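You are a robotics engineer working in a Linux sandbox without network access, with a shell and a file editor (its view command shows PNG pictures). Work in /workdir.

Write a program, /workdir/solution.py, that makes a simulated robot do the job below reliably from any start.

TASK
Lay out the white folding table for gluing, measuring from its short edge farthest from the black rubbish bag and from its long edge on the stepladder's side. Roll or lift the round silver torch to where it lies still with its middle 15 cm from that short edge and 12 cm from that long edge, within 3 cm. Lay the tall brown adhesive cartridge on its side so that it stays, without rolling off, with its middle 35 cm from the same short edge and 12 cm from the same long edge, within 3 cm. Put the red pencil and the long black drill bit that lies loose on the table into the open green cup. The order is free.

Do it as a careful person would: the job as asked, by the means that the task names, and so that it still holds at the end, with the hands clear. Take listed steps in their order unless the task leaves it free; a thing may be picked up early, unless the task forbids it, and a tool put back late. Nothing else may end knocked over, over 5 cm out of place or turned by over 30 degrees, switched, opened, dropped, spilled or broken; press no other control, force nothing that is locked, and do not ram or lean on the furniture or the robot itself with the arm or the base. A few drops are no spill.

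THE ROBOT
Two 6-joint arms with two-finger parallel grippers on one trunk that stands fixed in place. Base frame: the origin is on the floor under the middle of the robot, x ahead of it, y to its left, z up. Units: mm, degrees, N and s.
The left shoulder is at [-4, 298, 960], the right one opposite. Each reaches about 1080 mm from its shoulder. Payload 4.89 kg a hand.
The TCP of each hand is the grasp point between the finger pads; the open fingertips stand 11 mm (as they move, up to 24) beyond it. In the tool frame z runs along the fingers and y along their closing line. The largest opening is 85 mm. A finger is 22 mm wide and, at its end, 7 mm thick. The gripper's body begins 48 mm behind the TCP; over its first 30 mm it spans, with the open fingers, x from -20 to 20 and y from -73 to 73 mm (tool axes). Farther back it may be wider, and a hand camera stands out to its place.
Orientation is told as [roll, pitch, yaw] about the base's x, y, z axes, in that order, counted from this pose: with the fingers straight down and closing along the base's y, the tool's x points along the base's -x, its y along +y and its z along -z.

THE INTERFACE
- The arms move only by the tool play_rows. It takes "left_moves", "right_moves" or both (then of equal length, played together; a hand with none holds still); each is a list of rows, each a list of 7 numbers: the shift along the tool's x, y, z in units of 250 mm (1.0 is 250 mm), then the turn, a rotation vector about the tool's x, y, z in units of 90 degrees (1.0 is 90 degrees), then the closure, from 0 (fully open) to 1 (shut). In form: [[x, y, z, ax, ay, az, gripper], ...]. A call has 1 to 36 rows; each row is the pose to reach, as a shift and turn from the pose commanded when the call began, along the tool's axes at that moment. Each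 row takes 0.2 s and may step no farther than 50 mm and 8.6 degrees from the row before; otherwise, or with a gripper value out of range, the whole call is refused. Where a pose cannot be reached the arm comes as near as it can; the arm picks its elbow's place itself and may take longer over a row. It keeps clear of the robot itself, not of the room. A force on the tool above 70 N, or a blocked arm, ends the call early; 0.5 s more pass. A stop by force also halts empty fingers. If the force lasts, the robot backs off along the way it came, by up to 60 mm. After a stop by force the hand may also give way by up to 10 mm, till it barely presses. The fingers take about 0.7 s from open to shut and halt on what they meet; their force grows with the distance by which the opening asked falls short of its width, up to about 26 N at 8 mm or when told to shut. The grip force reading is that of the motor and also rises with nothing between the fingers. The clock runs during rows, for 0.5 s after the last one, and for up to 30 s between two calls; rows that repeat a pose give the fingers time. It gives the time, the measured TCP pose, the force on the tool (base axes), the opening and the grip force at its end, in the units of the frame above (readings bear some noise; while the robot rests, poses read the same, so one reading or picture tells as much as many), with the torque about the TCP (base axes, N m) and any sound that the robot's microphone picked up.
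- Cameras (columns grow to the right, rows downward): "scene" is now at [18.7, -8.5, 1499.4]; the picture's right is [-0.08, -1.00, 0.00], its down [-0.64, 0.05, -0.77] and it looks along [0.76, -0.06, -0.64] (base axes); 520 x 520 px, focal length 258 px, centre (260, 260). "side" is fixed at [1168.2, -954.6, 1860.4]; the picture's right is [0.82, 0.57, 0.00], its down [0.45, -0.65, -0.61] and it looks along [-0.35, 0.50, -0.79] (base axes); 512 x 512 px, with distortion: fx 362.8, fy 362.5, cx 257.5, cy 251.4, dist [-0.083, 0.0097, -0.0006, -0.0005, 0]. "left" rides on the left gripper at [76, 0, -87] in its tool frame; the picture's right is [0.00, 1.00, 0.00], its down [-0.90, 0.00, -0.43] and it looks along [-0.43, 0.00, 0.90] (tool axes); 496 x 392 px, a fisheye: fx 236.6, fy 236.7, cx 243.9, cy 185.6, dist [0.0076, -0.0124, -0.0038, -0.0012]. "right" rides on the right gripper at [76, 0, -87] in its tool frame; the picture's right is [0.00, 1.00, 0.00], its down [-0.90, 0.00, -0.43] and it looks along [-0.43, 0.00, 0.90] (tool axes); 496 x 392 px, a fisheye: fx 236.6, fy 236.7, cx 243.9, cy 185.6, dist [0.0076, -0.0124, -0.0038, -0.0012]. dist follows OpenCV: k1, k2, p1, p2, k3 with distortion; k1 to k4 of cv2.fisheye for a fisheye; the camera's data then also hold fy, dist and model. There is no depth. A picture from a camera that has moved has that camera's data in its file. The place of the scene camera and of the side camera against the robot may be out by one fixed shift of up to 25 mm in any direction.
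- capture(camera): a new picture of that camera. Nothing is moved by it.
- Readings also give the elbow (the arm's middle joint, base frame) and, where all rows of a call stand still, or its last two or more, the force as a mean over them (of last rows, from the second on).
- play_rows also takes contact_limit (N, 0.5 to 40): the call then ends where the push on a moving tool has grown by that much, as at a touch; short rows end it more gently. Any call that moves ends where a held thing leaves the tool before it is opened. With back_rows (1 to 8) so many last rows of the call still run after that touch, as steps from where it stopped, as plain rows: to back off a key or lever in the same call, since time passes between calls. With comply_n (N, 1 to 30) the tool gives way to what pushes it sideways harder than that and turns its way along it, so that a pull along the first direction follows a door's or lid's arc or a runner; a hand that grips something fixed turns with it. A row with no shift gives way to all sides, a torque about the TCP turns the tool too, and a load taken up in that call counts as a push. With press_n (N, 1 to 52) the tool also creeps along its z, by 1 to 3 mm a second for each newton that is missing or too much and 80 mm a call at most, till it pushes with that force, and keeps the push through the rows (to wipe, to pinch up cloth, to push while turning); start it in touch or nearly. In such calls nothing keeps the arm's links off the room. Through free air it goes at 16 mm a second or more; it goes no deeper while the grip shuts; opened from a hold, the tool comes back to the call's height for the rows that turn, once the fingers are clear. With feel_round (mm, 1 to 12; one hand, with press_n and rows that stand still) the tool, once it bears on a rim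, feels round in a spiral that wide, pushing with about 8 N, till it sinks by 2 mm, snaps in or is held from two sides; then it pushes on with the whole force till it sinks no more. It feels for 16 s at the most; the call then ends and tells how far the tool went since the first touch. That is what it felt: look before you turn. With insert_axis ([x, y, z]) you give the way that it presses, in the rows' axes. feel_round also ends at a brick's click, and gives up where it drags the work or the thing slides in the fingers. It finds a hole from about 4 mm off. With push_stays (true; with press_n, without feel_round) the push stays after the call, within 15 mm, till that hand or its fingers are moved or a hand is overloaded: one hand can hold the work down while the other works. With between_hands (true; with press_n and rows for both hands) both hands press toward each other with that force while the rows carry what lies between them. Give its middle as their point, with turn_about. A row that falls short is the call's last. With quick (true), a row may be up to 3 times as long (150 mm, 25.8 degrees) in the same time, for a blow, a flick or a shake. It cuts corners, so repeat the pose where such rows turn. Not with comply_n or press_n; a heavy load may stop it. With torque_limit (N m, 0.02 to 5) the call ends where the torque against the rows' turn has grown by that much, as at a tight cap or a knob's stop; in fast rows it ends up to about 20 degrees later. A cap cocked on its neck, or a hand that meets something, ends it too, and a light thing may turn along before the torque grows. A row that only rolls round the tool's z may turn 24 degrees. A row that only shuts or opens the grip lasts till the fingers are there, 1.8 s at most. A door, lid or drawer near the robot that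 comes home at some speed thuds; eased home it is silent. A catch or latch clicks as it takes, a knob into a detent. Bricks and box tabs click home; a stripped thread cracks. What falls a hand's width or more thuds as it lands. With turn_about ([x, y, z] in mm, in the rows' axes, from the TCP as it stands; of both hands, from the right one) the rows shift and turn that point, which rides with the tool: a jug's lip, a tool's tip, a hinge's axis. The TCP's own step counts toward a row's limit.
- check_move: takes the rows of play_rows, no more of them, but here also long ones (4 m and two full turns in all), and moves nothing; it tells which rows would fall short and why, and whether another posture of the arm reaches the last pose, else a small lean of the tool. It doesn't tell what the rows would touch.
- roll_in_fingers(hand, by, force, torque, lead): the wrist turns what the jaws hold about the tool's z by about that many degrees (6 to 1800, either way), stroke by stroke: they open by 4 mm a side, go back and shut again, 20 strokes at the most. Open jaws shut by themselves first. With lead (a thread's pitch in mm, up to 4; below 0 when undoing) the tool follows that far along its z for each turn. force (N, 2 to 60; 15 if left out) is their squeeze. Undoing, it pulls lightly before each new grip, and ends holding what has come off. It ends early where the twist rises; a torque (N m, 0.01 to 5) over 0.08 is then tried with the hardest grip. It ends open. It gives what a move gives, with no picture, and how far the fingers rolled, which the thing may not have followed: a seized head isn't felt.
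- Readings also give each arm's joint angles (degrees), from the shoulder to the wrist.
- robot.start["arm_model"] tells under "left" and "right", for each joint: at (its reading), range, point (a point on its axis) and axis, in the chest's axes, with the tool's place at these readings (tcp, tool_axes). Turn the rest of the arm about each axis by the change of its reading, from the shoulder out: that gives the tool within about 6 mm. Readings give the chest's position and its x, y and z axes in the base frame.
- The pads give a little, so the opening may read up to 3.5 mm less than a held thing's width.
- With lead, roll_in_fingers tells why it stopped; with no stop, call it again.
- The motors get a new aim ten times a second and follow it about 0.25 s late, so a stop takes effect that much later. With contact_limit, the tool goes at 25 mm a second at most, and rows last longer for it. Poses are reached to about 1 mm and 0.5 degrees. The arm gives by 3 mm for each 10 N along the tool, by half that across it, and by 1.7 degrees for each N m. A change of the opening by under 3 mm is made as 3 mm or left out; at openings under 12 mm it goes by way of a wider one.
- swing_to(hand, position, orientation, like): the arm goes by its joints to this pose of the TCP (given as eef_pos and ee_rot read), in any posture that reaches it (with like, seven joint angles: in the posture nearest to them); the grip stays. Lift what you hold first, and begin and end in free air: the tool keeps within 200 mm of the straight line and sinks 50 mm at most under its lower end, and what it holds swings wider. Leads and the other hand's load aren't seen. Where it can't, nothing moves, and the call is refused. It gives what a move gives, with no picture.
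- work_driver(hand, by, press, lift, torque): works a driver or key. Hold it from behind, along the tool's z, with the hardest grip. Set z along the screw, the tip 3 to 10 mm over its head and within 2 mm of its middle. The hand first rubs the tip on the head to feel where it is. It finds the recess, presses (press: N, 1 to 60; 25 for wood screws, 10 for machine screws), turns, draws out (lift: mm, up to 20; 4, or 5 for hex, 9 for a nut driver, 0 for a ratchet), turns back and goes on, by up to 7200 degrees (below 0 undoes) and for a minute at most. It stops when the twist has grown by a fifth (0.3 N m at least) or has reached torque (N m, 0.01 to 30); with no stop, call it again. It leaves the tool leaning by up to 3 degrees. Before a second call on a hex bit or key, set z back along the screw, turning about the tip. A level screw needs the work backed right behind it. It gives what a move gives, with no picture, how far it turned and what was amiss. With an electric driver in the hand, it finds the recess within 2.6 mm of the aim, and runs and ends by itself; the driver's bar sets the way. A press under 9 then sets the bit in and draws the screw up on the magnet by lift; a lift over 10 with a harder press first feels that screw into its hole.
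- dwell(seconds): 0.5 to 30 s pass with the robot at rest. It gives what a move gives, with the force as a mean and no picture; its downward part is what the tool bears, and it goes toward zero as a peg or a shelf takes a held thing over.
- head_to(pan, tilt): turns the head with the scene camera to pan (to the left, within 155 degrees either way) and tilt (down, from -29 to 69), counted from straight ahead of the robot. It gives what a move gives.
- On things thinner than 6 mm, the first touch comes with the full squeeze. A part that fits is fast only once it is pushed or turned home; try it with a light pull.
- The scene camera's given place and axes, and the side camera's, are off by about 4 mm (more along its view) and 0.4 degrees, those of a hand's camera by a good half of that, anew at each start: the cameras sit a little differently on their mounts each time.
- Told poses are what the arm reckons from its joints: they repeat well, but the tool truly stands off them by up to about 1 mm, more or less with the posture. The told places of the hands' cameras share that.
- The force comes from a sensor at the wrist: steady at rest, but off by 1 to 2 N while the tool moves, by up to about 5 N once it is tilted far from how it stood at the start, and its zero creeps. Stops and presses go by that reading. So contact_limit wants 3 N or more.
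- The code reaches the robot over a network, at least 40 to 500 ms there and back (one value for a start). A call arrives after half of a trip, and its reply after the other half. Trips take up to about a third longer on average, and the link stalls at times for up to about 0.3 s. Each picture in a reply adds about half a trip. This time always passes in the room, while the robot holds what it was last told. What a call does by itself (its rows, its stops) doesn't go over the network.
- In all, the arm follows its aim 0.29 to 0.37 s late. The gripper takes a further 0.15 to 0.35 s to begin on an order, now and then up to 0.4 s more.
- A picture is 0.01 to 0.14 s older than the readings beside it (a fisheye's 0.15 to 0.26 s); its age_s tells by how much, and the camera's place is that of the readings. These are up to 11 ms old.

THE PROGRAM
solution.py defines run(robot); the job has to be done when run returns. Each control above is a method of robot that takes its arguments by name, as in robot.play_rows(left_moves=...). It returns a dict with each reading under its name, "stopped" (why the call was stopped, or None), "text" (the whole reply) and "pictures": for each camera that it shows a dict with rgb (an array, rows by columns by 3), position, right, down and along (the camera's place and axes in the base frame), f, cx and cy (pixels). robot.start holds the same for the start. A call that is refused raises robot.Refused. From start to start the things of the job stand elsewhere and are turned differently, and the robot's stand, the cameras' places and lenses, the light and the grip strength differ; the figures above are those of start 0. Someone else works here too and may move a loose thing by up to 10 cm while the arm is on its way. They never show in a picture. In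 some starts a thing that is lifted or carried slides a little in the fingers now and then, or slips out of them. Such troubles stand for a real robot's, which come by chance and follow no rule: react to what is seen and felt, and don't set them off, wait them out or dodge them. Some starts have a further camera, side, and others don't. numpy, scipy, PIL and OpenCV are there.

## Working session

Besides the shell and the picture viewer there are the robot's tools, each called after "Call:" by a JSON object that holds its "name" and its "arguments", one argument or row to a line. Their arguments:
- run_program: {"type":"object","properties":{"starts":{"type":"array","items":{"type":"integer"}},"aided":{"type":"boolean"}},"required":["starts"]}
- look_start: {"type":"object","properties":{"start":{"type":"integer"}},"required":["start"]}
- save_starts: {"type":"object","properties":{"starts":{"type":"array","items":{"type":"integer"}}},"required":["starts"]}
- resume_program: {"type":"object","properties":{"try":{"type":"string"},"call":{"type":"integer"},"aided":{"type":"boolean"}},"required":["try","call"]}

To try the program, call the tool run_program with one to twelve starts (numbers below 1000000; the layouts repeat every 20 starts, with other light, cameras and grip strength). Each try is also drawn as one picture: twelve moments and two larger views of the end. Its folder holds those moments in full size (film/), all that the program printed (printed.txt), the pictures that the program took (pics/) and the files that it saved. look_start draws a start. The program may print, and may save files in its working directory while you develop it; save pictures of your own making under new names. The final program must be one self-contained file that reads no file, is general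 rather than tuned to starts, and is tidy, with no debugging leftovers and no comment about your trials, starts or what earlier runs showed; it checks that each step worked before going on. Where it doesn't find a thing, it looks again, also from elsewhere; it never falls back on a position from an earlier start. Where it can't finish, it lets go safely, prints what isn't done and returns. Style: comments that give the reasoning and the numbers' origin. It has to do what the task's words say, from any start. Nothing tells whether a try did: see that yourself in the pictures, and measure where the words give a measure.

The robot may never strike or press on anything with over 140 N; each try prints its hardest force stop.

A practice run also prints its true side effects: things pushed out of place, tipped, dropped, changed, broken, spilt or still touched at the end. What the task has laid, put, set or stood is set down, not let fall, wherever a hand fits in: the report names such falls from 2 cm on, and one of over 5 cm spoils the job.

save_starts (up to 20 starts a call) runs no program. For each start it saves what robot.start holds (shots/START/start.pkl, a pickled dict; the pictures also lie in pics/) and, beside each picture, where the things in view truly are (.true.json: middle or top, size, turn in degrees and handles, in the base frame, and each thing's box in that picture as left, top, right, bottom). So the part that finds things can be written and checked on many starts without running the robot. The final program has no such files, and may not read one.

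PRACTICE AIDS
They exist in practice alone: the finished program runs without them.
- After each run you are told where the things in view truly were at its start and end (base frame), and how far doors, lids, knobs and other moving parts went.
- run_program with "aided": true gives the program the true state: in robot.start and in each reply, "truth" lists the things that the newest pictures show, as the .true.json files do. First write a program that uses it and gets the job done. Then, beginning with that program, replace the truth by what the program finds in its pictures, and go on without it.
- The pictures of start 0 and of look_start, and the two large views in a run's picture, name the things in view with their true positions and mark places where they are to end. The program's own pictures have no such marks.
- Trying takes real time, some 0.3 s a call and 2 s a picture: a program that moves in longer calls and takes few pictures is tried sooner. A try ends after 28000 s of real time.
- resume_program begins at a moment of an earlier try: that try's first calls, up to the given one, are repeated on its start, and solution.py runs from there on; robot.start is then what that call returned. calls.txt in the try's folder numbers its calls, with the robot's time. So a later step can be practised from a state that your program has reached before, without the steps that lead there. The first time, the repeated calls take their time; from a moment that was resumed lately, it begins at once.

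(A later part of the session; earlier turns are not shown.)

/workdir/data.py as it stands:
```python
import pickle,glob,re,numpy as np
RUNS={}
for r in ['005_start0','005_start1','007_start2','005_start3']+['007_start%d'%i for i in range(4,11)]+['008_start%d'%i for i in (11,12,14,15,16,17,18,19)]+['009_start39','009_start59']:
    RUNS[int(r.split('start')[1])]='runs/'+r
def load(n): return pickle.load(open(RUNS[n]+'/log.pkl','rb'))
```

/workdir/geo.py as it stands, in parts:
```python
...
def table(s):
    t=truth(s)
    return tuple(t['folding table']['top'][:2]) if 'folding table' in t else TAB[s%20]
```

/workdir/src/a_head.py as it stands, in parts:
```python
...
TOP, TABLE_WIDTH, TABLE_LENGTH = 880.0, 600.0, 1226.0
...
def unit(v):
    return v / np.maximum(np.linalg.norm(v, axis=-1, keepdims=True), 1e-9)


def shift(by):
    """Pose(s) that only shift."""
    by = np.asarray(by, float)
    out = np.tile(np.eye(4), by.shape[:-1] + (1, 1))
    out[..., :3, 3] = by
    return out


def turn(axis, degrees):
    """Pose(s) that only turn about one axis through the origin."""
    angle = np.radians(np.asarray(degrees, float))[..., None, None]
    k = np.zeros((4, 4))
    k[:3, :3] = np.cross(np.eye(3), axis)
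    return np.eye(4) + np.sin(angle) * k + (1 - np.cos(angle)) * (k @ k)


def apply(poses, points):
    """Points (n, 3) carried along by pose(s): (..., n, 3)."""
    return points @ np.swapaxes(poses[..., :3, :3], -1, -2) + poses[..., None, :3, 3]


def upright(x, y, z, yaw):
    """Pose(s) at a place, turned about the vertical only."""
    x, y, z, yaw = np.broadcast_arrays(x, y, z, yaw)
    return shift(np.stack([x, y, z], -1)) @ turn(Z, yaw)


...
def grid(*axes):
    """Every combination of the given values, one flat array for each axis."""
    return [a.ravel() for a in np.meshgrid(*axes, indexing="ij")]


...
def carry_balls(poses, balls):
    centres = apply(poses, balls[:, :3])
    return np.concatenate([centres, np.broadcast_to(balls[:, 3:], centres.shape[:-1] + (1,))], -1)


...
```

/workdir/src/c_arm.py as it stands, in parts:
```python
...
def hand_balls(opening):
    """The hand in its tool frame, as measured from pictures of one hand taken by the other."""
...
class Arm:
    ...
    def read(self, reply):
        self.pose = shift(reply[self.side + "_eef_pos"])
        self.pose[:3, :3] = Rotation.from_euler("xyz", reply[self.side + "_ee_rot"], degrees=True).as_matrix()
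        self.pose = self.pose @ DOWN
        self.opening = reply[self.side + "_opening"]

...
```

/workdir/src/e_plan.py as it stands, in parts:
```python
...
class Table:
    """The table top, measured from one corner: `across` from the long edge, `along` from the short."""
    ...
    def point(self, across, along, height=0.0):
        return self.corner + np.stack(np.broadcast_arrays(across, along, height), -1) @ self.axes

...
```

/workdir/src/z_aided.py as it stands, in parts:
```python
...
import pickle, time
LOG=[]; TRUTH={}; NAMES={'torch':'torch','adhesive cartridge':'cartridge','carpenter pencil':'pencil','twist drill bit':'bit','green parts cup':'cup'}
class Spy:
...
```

View /workdir/v/a.png

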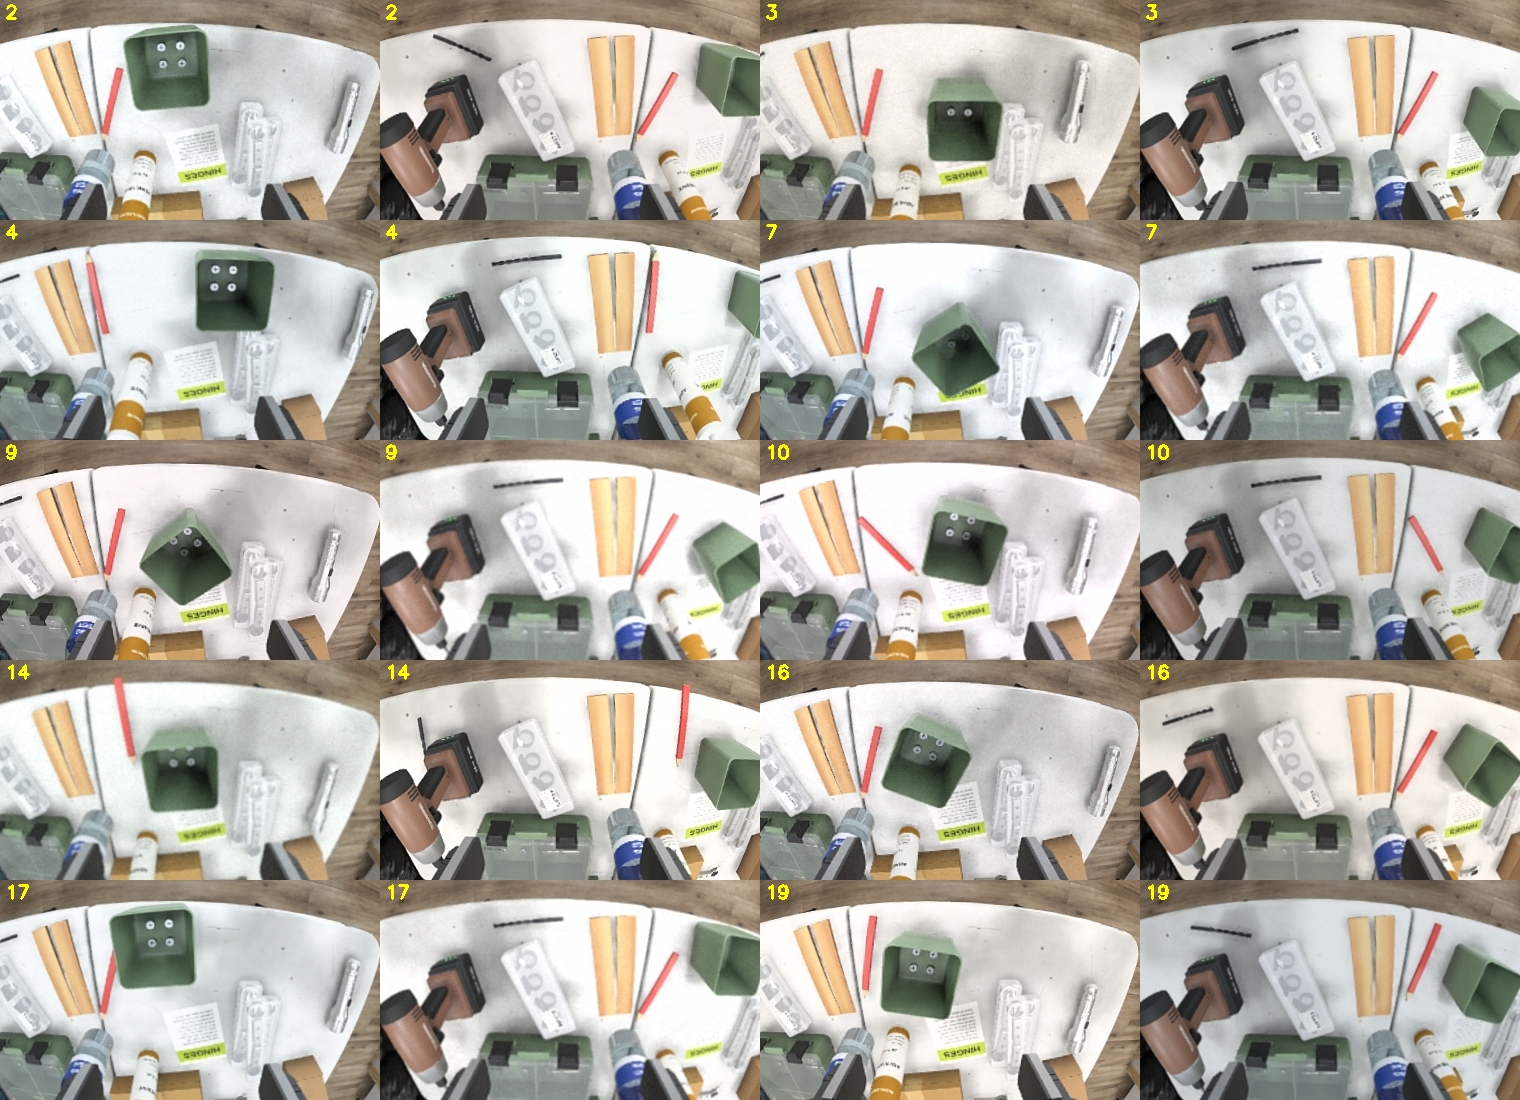

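```bash
cd /workdir; cat > src/d_view.py <<'E'
# ---------------------------------------------------------------------------------- pictures

CAMERA = np.array([76.0, 0.0, -87.0])   # a hand camera's place in its tool frame


def ramp(value, low, high):
    return np.clip((value - low) / (high - low), 0, 1)


class View:
    """One picture of a hand camera."""

    def __init__(self, picture, tool, opening):
        self.lens = picture
        self.eye = np.array(picture["position"])
        self.axes = np.array([picture["right"], picture["down"], picture["along"]])
        rgb = picture["rgb"].astype(np.float32)
        # Nothing is seen outside the lens's circle or behind the hand's own fingers and palm.
        seen = np.zeros(rgb.shape[:2], np.uint8)
        cv2.circle(seen, (round(picture["cx"]), round(picture["cy"])), round(picture["f"]), 1, -1)
        balls = hand_balls(opening)
        balls = carry_balls(tool, balls[(balls[:, 2] > -90) & (balls[:, 0] < 30)])
        sizes = picture["f"] * (balls[:, 3] + 2) / np.linalg.norm(balls[:, :3] - self.eye, axis=1)
        for centre, size in zip(self.project(balls[:, :3]), sizes):
            cv2.circle(seen, tuple(np.round(centre).astype(int).tolist()), round(size), 0, -1)
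        self.seen = seen > 0
        # The table is the whitest thing in view, which gives the light's strength and cast.
        palest = rgb.min(-1)
        self.rgb = rgb / rgb[self.seen & (palest >= np.percentile(palest[self.seen], 88))].mean(0)
        self.maps = {}

    def project(self, points):
        """Pixels (column, row) of points, by OpenCV's fisheye model."""
        lens, local = self.lens, ((points - self.eye) @ self.axes.T).astype(np.float32)
        off = np.hypot(local[..., 0], local[..., 1]) + 1e-6
        angle = np.minimum(np.arctan2(off, local[..., 2]), 1.3)
        scale = angle * np.polyval(np.float32([*lens["dist"][::-1], 1]), angle ** 2) / off
        return local[..., :2] * scale[..., None] * np.float32((lens["f"], lens["fy"])) + np.float32((lens["cx"], lens["cy"]))

    def sample(self, image, points):
        """An image's values where points (m, n, 3) appear, NaN where they are out of sight."""
        return cv2.remap(image, self.project(points), None, cv2.INTER_LINEAR, borderValue=(np.nan,) * 4)
E
cat > vb.py <<'E'
import numpy as np,cv2,sys,time
G={}
exec(''.join(open(f'/workdir/src/{f}.py').read() for f in ('a_head','b_things','c_arm','d_view','e_plan')),G); globals().update(G)
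from data import *
import geo
NAMES={'torch':'torch','adhesive cartridge':'cartridge','carpenter pencil':'pencil','twist drill bit':'bit','green parts cup':'cup'}
CAMAX=np.array([[0,1,0],[-.9,0,-.43],[-.43,0,.9]]); CAMAX=unit(CAMAX)
def mkview(l):
    p=l['picture']; A=np.array([p['right'],p['down'],p['along']]); T=np.eye(4); T[:3,:3]=A.T@CAMAX; T[:3,3]=p['position']-T[:3,:3]@CAMERA
    return View(p,T,l['opening'])
def true_pose(t,name):
    c=np.array(t['centre'],float)
    if name=='cup': return upright(c[0],c[1],TOP,t['yaw'])
    if name=='cartridge':
        if t['tilt']<20: return shift([c[0],c[1],TOP+142.5])@turn(Y,-90)
        return upright(c[0],c[1],c[2],t['yaw']-90)
    return upright(c[0],c[1],c[2],t['yaw'])
def truths(L,upto):
    T={}
    for l in L[:upto+1]:
        for t in l['truth'] or []:
            if t['name'] in NAMES: T[NAMES[t['name']]]=t
    return T
def true_table(n):
    tx,ty=geo.table(n%20); return Table(np.array([tx-300,ty+613]),X,-Y)
E
python - <<'E'
from vb import *
import matplotlib; matplotlib.use('Agg'); import matplotlib.pyplot as plt
S={}
for n in list(RUNS)[:19]:
    L=load(n); idx=[i for i,l in enumerate(L) if l['tag'].startswith('row')]; T=truths(L,idx[-1]); tb=true_table(n); c=tb.point(300,613)
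    P={k:true_pose(t,k) for k,t in T.items()}
    pts={'pencil':apply(P['pencil'],np.array([[x,0,3] for x in (-50,-20,20,50.)])),'bit':apply(P['bit'],np.array([[x,0,0] for x in (-40,-20,20,40.)])),
     'band':apply(P['cartridge'],np.array([[x,0,0] for x in (0,5,10.)])),'cup':apply(P['cup'],np.array([[0,0,z] for z in (50,70,90.)])),
     'shim':c+np.array([[-184,-35,9],[-179,-75,9.]]),'box':c+np.array([[180,110,65],[180,80,65.],[110,110,30]]),'carton':c+np.array([[136,485,50.]]),'driver':c+np.array([[-150,-348,200.]]),'floor':c+np.array([[-350,0,0.],[-330,200,0],[0,650,0]]),'org':c+np.array([[130,-190,70.],[-20,-190,40]]),
     'point':apply(P['pencil'],np.array([[78,0,0.]]))}
    for i in idx:
        v=mkview(L[i]); im=np.where(v.seen[...,None],v.rgb,np.nan).astype(np.float32)
        for k,p in pts.items(): S.setdefault(k,[]).append(v.sample(im,p[None])[0])
fig,ax=plt.subplots(1,2,figsize=(16,8))
for k,s in S.items():
    s=np.concatenate(s); s=s[~np.isnan(s[:,0])]; r,g,b=s.T; m=s.max(1)
    ax[0].scatter((r-g)/m,(g-b)/m,s=4,label=k); ax[1].scatter(m,(m-s.min(1))/m,s=4)
ax[0].legend(markerscale=4); ax[0].grid(); ax[1].grid(); plt.tight_layout(); plt.savefig('v/a.png',dpi=90)
L=load(4); ims=[]
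for i in (3,22,24,25,27,32):
    v=mkview(L[i]); im=np.clip(v.rgb*230,0,255); im[~v.seen]=im[~v.seen]*.6+(0,0,100); ims.append(im[...,::-1])
cv2.imwrite('v/b.png',np.vstack([np.hstack(ims[:3]),np.hstack(ims[3:])]))
E
```

```text
Traceback (most recent call last):
  File "<stdin>", line 2, in <module>
ModuleNotFoundError: No module named 'matplotlib'
```

View /workdir/v/a.png

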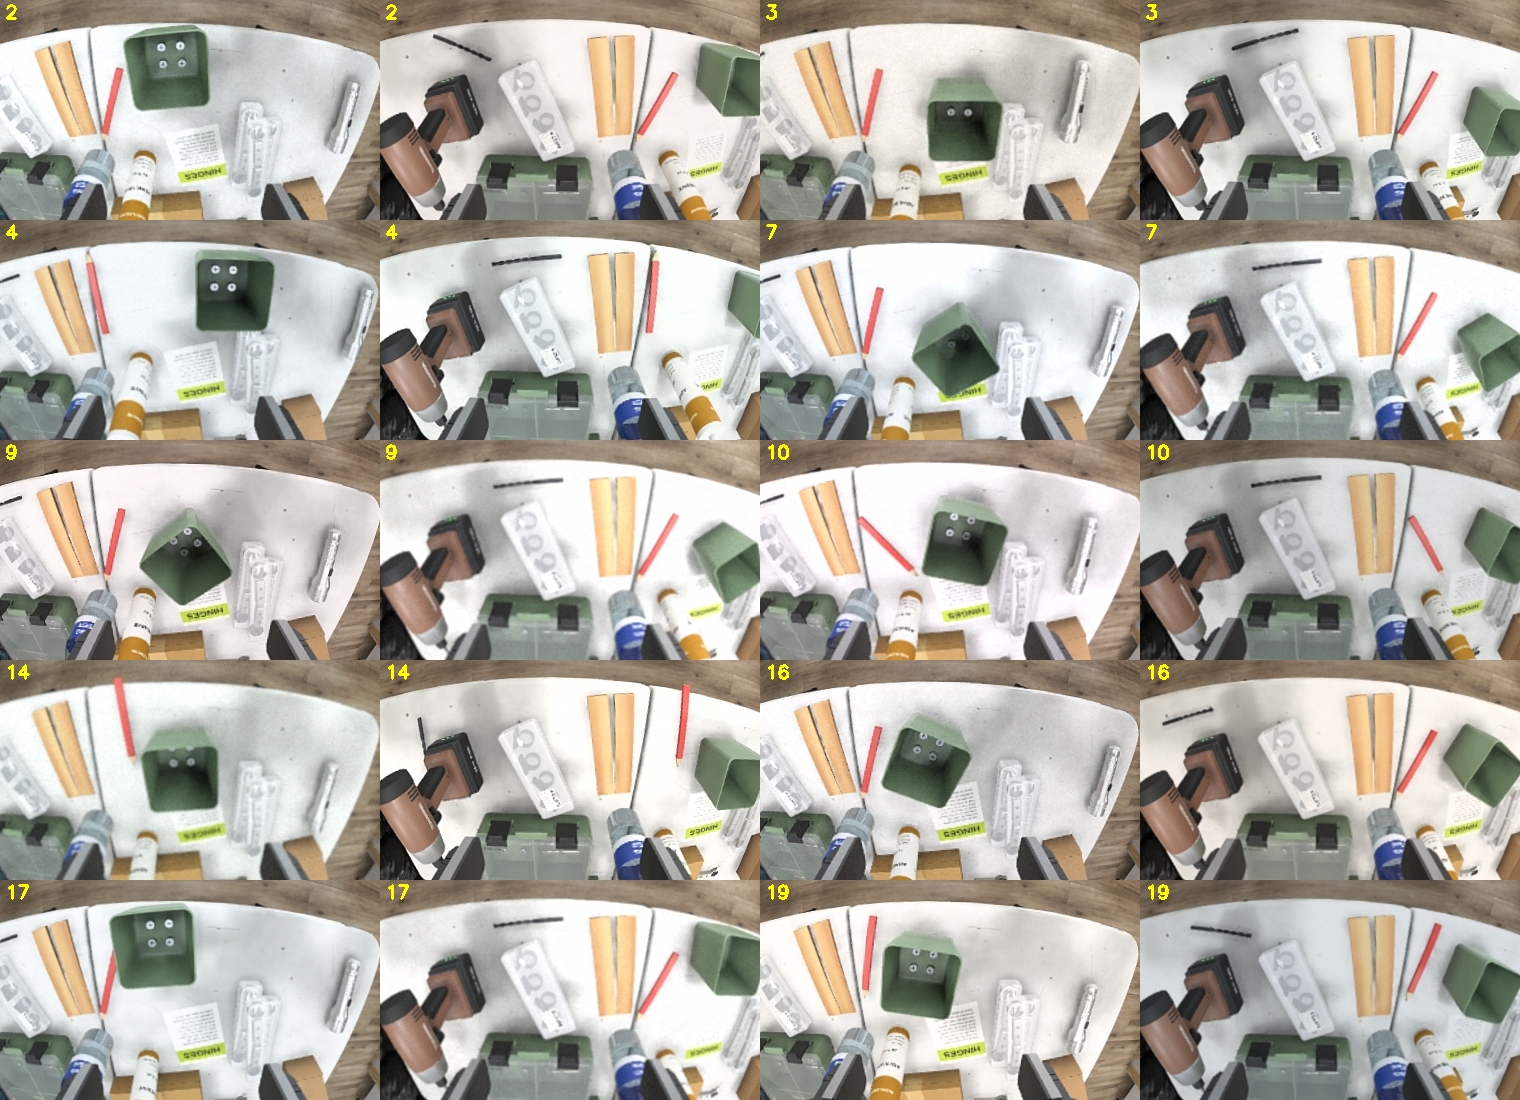

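View /workdir/v/b.png

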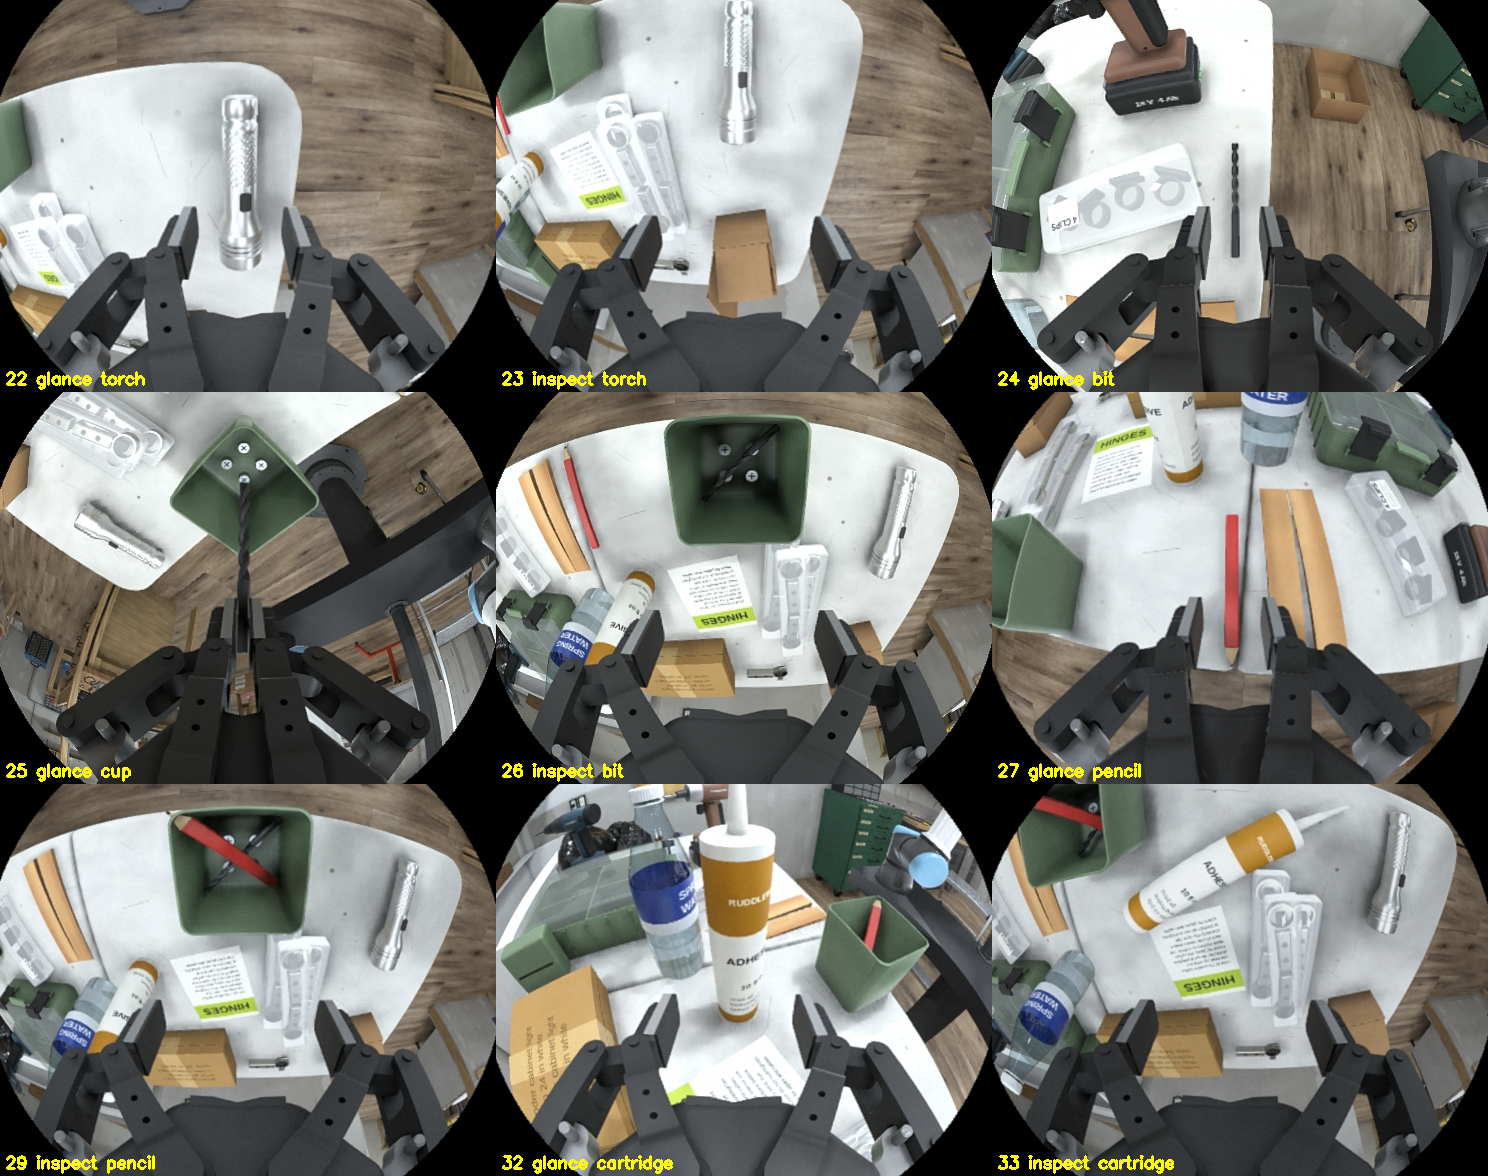

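```bash
cd /workdir; python - <<'E'
from vb import *
S={}
for n in list(RUNS)[:19]:
    L=load(n); idx=[i for i,l in enumerate(L) if l['tag'].startswith('row')]; T=truths(L,idx[-1]); tb=true_table(n); c=tb.point(300,613)
    P={k:true_pose(t,k) for k,t in T.items()}
    pts={'pencil':apply(P['pencil'],np.array([[x,0,3] for x in (-50,-20,20,50.)])),'bit':apply(P['bit'],np.array([[x,0,0] for x in (-40,-20,20,40.)])),
     'band':apply(P['cartridge'],np.array([[x,0,0] for x in (5,10,15.)])),'cup':apply(P['cup'],np.array([[0,0,z] for z in (50,70,90.)])),
     'shim':c+np.array([[-184,-35,9],[-179,-75,9.]]),'box':c+np.array([[200,110,65],[200,130,65.]]),'carton':c+np.array([[136,485,50.]]),'driver':c+np.array([[-150,-348,200.]]),'floor':c+np.array([[-350,0,0.],[-330,200,0],[0,650,0]]),'org':c+np.array([[130,-190,70.],[-20,-190,40]]),
     'point':apply(P['pencil'],np.array([[77,0,0.]])),'table':c+np.array([[-280,-550,0],[-250,450,0.],[-270,-200,0]])}
    for i in idx:
        v=mkview(L[i]); im=np.where(v.seen[...,None],v.rgb,np.nan).astype(np.float32)
        for k,p in pts.items(): S.setdefault(k,[]).append(v.sample(im,p[None])[0])
np.set_printoptions(precision=2,suppress=True)
for k,s in S.items():
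    s=np.concatenate(s); s=s[~np.isnan(s[:,0])]; r,g,b=s.T; m=s.max(1); q=[10,25,50,75,90]
    print(k.ljust(7),'r-g',np.percentile((r-g)/m,q),'g-b',np.percentile((g-b)/m,q),'max',np.percentile(m,q))
L=load(4); ims=[]
for i in (3,22,24,25,27,32):
    v=mkview(L[i]); im=np.clip(v.rgb*230,0,255); im[~v.seen]=im[~v.seen]*.6+(0,0,100); ims.append(im[...,::-1])
cv2.imwrite('v/b.png',cv2.resize(np.vstack([np.hstack(ims[:3]),np.hstack(ims[3:])]),None,fx=.8,fy=.8))
E
```

```text
pencil  r-g [-0.06  0.41  0.5   0.55  0.59] g-b [0.   0.01 0.01 0.02 0.12] max [0.65 0.87 0.93 0.97 0.99]
bit     r-g [-0.04 -0.02 -0.01 -0.    0.01] g-b [-0.04 -0.03 -0.01 -0.    0.01] max [0.27 0.33 0.43 0.54 0.67]
band    r-g [0.19 0.25 0.28 0.3  0.31] g-b [0.31 0.41 0.44 0.45 0.46] max [0.66 0.7  0.74 0.78 0.84]
cup     r-g [-0.2  -0.18 -0.15 -0.12 -0.1 ] g-b [0.08 0.13 0.18 0.21 0.23] max [0.25 0.31 0.39 0.47 0.55]
shim    r-g [0.13 0.16 0.18 0.21 0.21] g-b [0.21 0.22 0.23 0.24 0.24] max [0.88 0.94 0.98 1.   1.01]
box     r-g [0.02 0.13 0.15 0.16 0.18] g-b [0.07 0.23 0.25 0.26 0.27] max [0.83 0.87 0.91 0.95 1.  ]
carton  r-g [0.19 0.2  0.22 0.23 0.24] g-b [0.2  0.21 0.22 0.23 0.23] max [0.5  0.53 0.58 0.76 0.8 ]
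driver  r-g [0.18 0.19 0.2  0.21 0.22] g-b [0.07 0.08 0.09 0.1  0.11] max [0.51 0.56 0.67 0.69 0.71]
floor   r-g [0.09 0.11 0.12 0.14 0.15] g-b [0.11 0.12 0.13 0.15 0.16] max [0.45 0.5  0.58 0.63 0.67]
org     r-g [-0.15 -0.13 -0.08 -0.05 -0.  ] g-b [-0.01  0.02  0.05  0.16  0.19] max [0.25 0.41 0.52 0.6  0.7 ]
point   r-g [-0.01  0.08  0.11  0.15  0.21] g-b [0.09 0.11 0.13 0.15 0.17] max [0.67 0.87 0.95 0.99 1.  ]
table   r-g [-0.02 -0.01 -0.    0.    0.01] g-b [-0.02 -0.   -0.    0.01  0.01] max [0.43 0.83 0.96 1.   1.01][ WARN:0@5.542] global loadsave.cpp:1063 imwrite_ Unsupported depth image for selected encoder is fallbacked to CV_8U.
```

View /workdir/v/b.png

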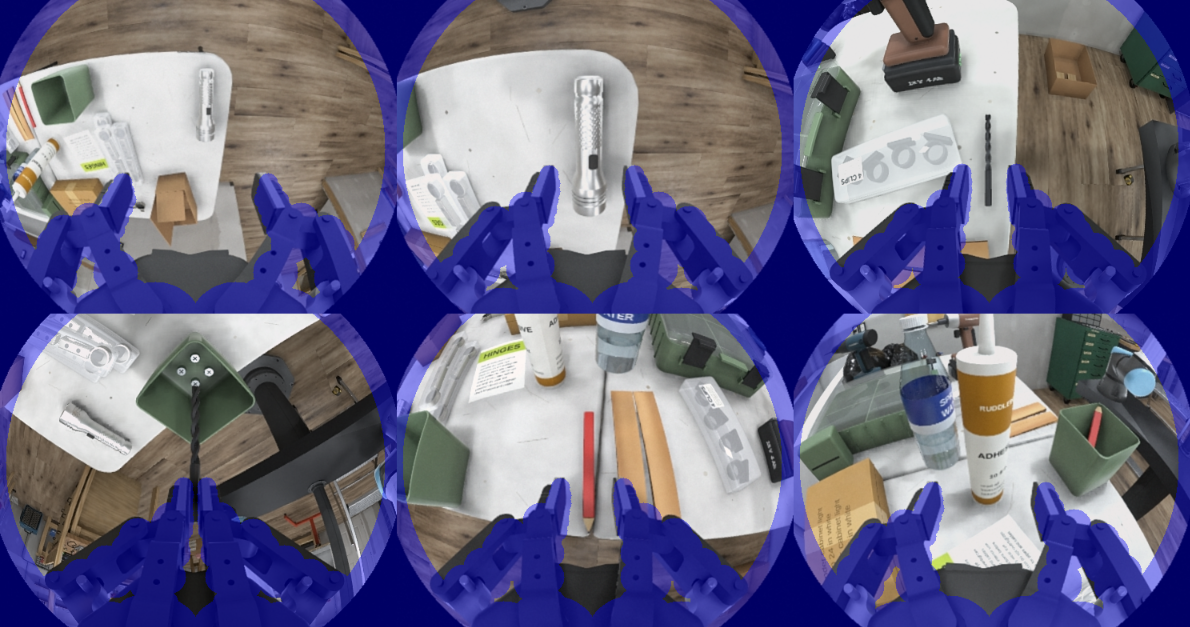

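```bash
cd /workdir; python - <<'E'
from vb import *
rows=[]; allm=[]
for n in list(RUNS)[:19]:
    L=load(n); row=[]
    for i,l in enumerate(L):
        if l['camera']=='scene': continue
        if not(l['tag'] in('glance torch','inspect torch') or i in (0,3,4,10)): continue
        t=[t for t in l['truth'] if t['name']=='torch']
        if not t: continue
        P=true_pose(t[0],'torch'); P[2,3]=TOP+19; v=mkview(l)
        s,w=np.meshgrid(np.arange(-105,105,1.),np.arange(-40,40,1.),indexing='ij')
        side=unit(np.cross(v.eye-P[:3,3],P[:3,0])); face=np.cross(P[:3,0],side); r=np.interp(s,[-84,35,55,84],[14.5,14.5,22,22])*(np.abs(s)<84)
        pts=P[:3,3]+s[...,None]*P[:3,0]+w[...,None]*side+face*np.sqrt(np.maximum(r*r-w*w,0))[...,None]
        im=v.sample(np.where(v.seen[...,None],v.rgb,np.nan).astype(np.float32),pts); allm.append(im); row.append(np.nan_to_num(im))
    row=(row+[row[0]*0]*6)[:6]; rows.append(np.hstack(row))
m=np.nanmean(allm,0)
rows=rows[:14]+[np.hstack([m,np.clip((m-.5)*2,0,1),np.nanstd(allm,0)*4]+[m*0]*3)]
im=np.vstack([np.hstack(rows[i:i+3]) for i in range(0,15,3)])
cv2.imwrite('v/a.png',np.clip(im[...,::-1]*240,0,255).astype(np.uint8))
E
```

```text
(no output)
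```

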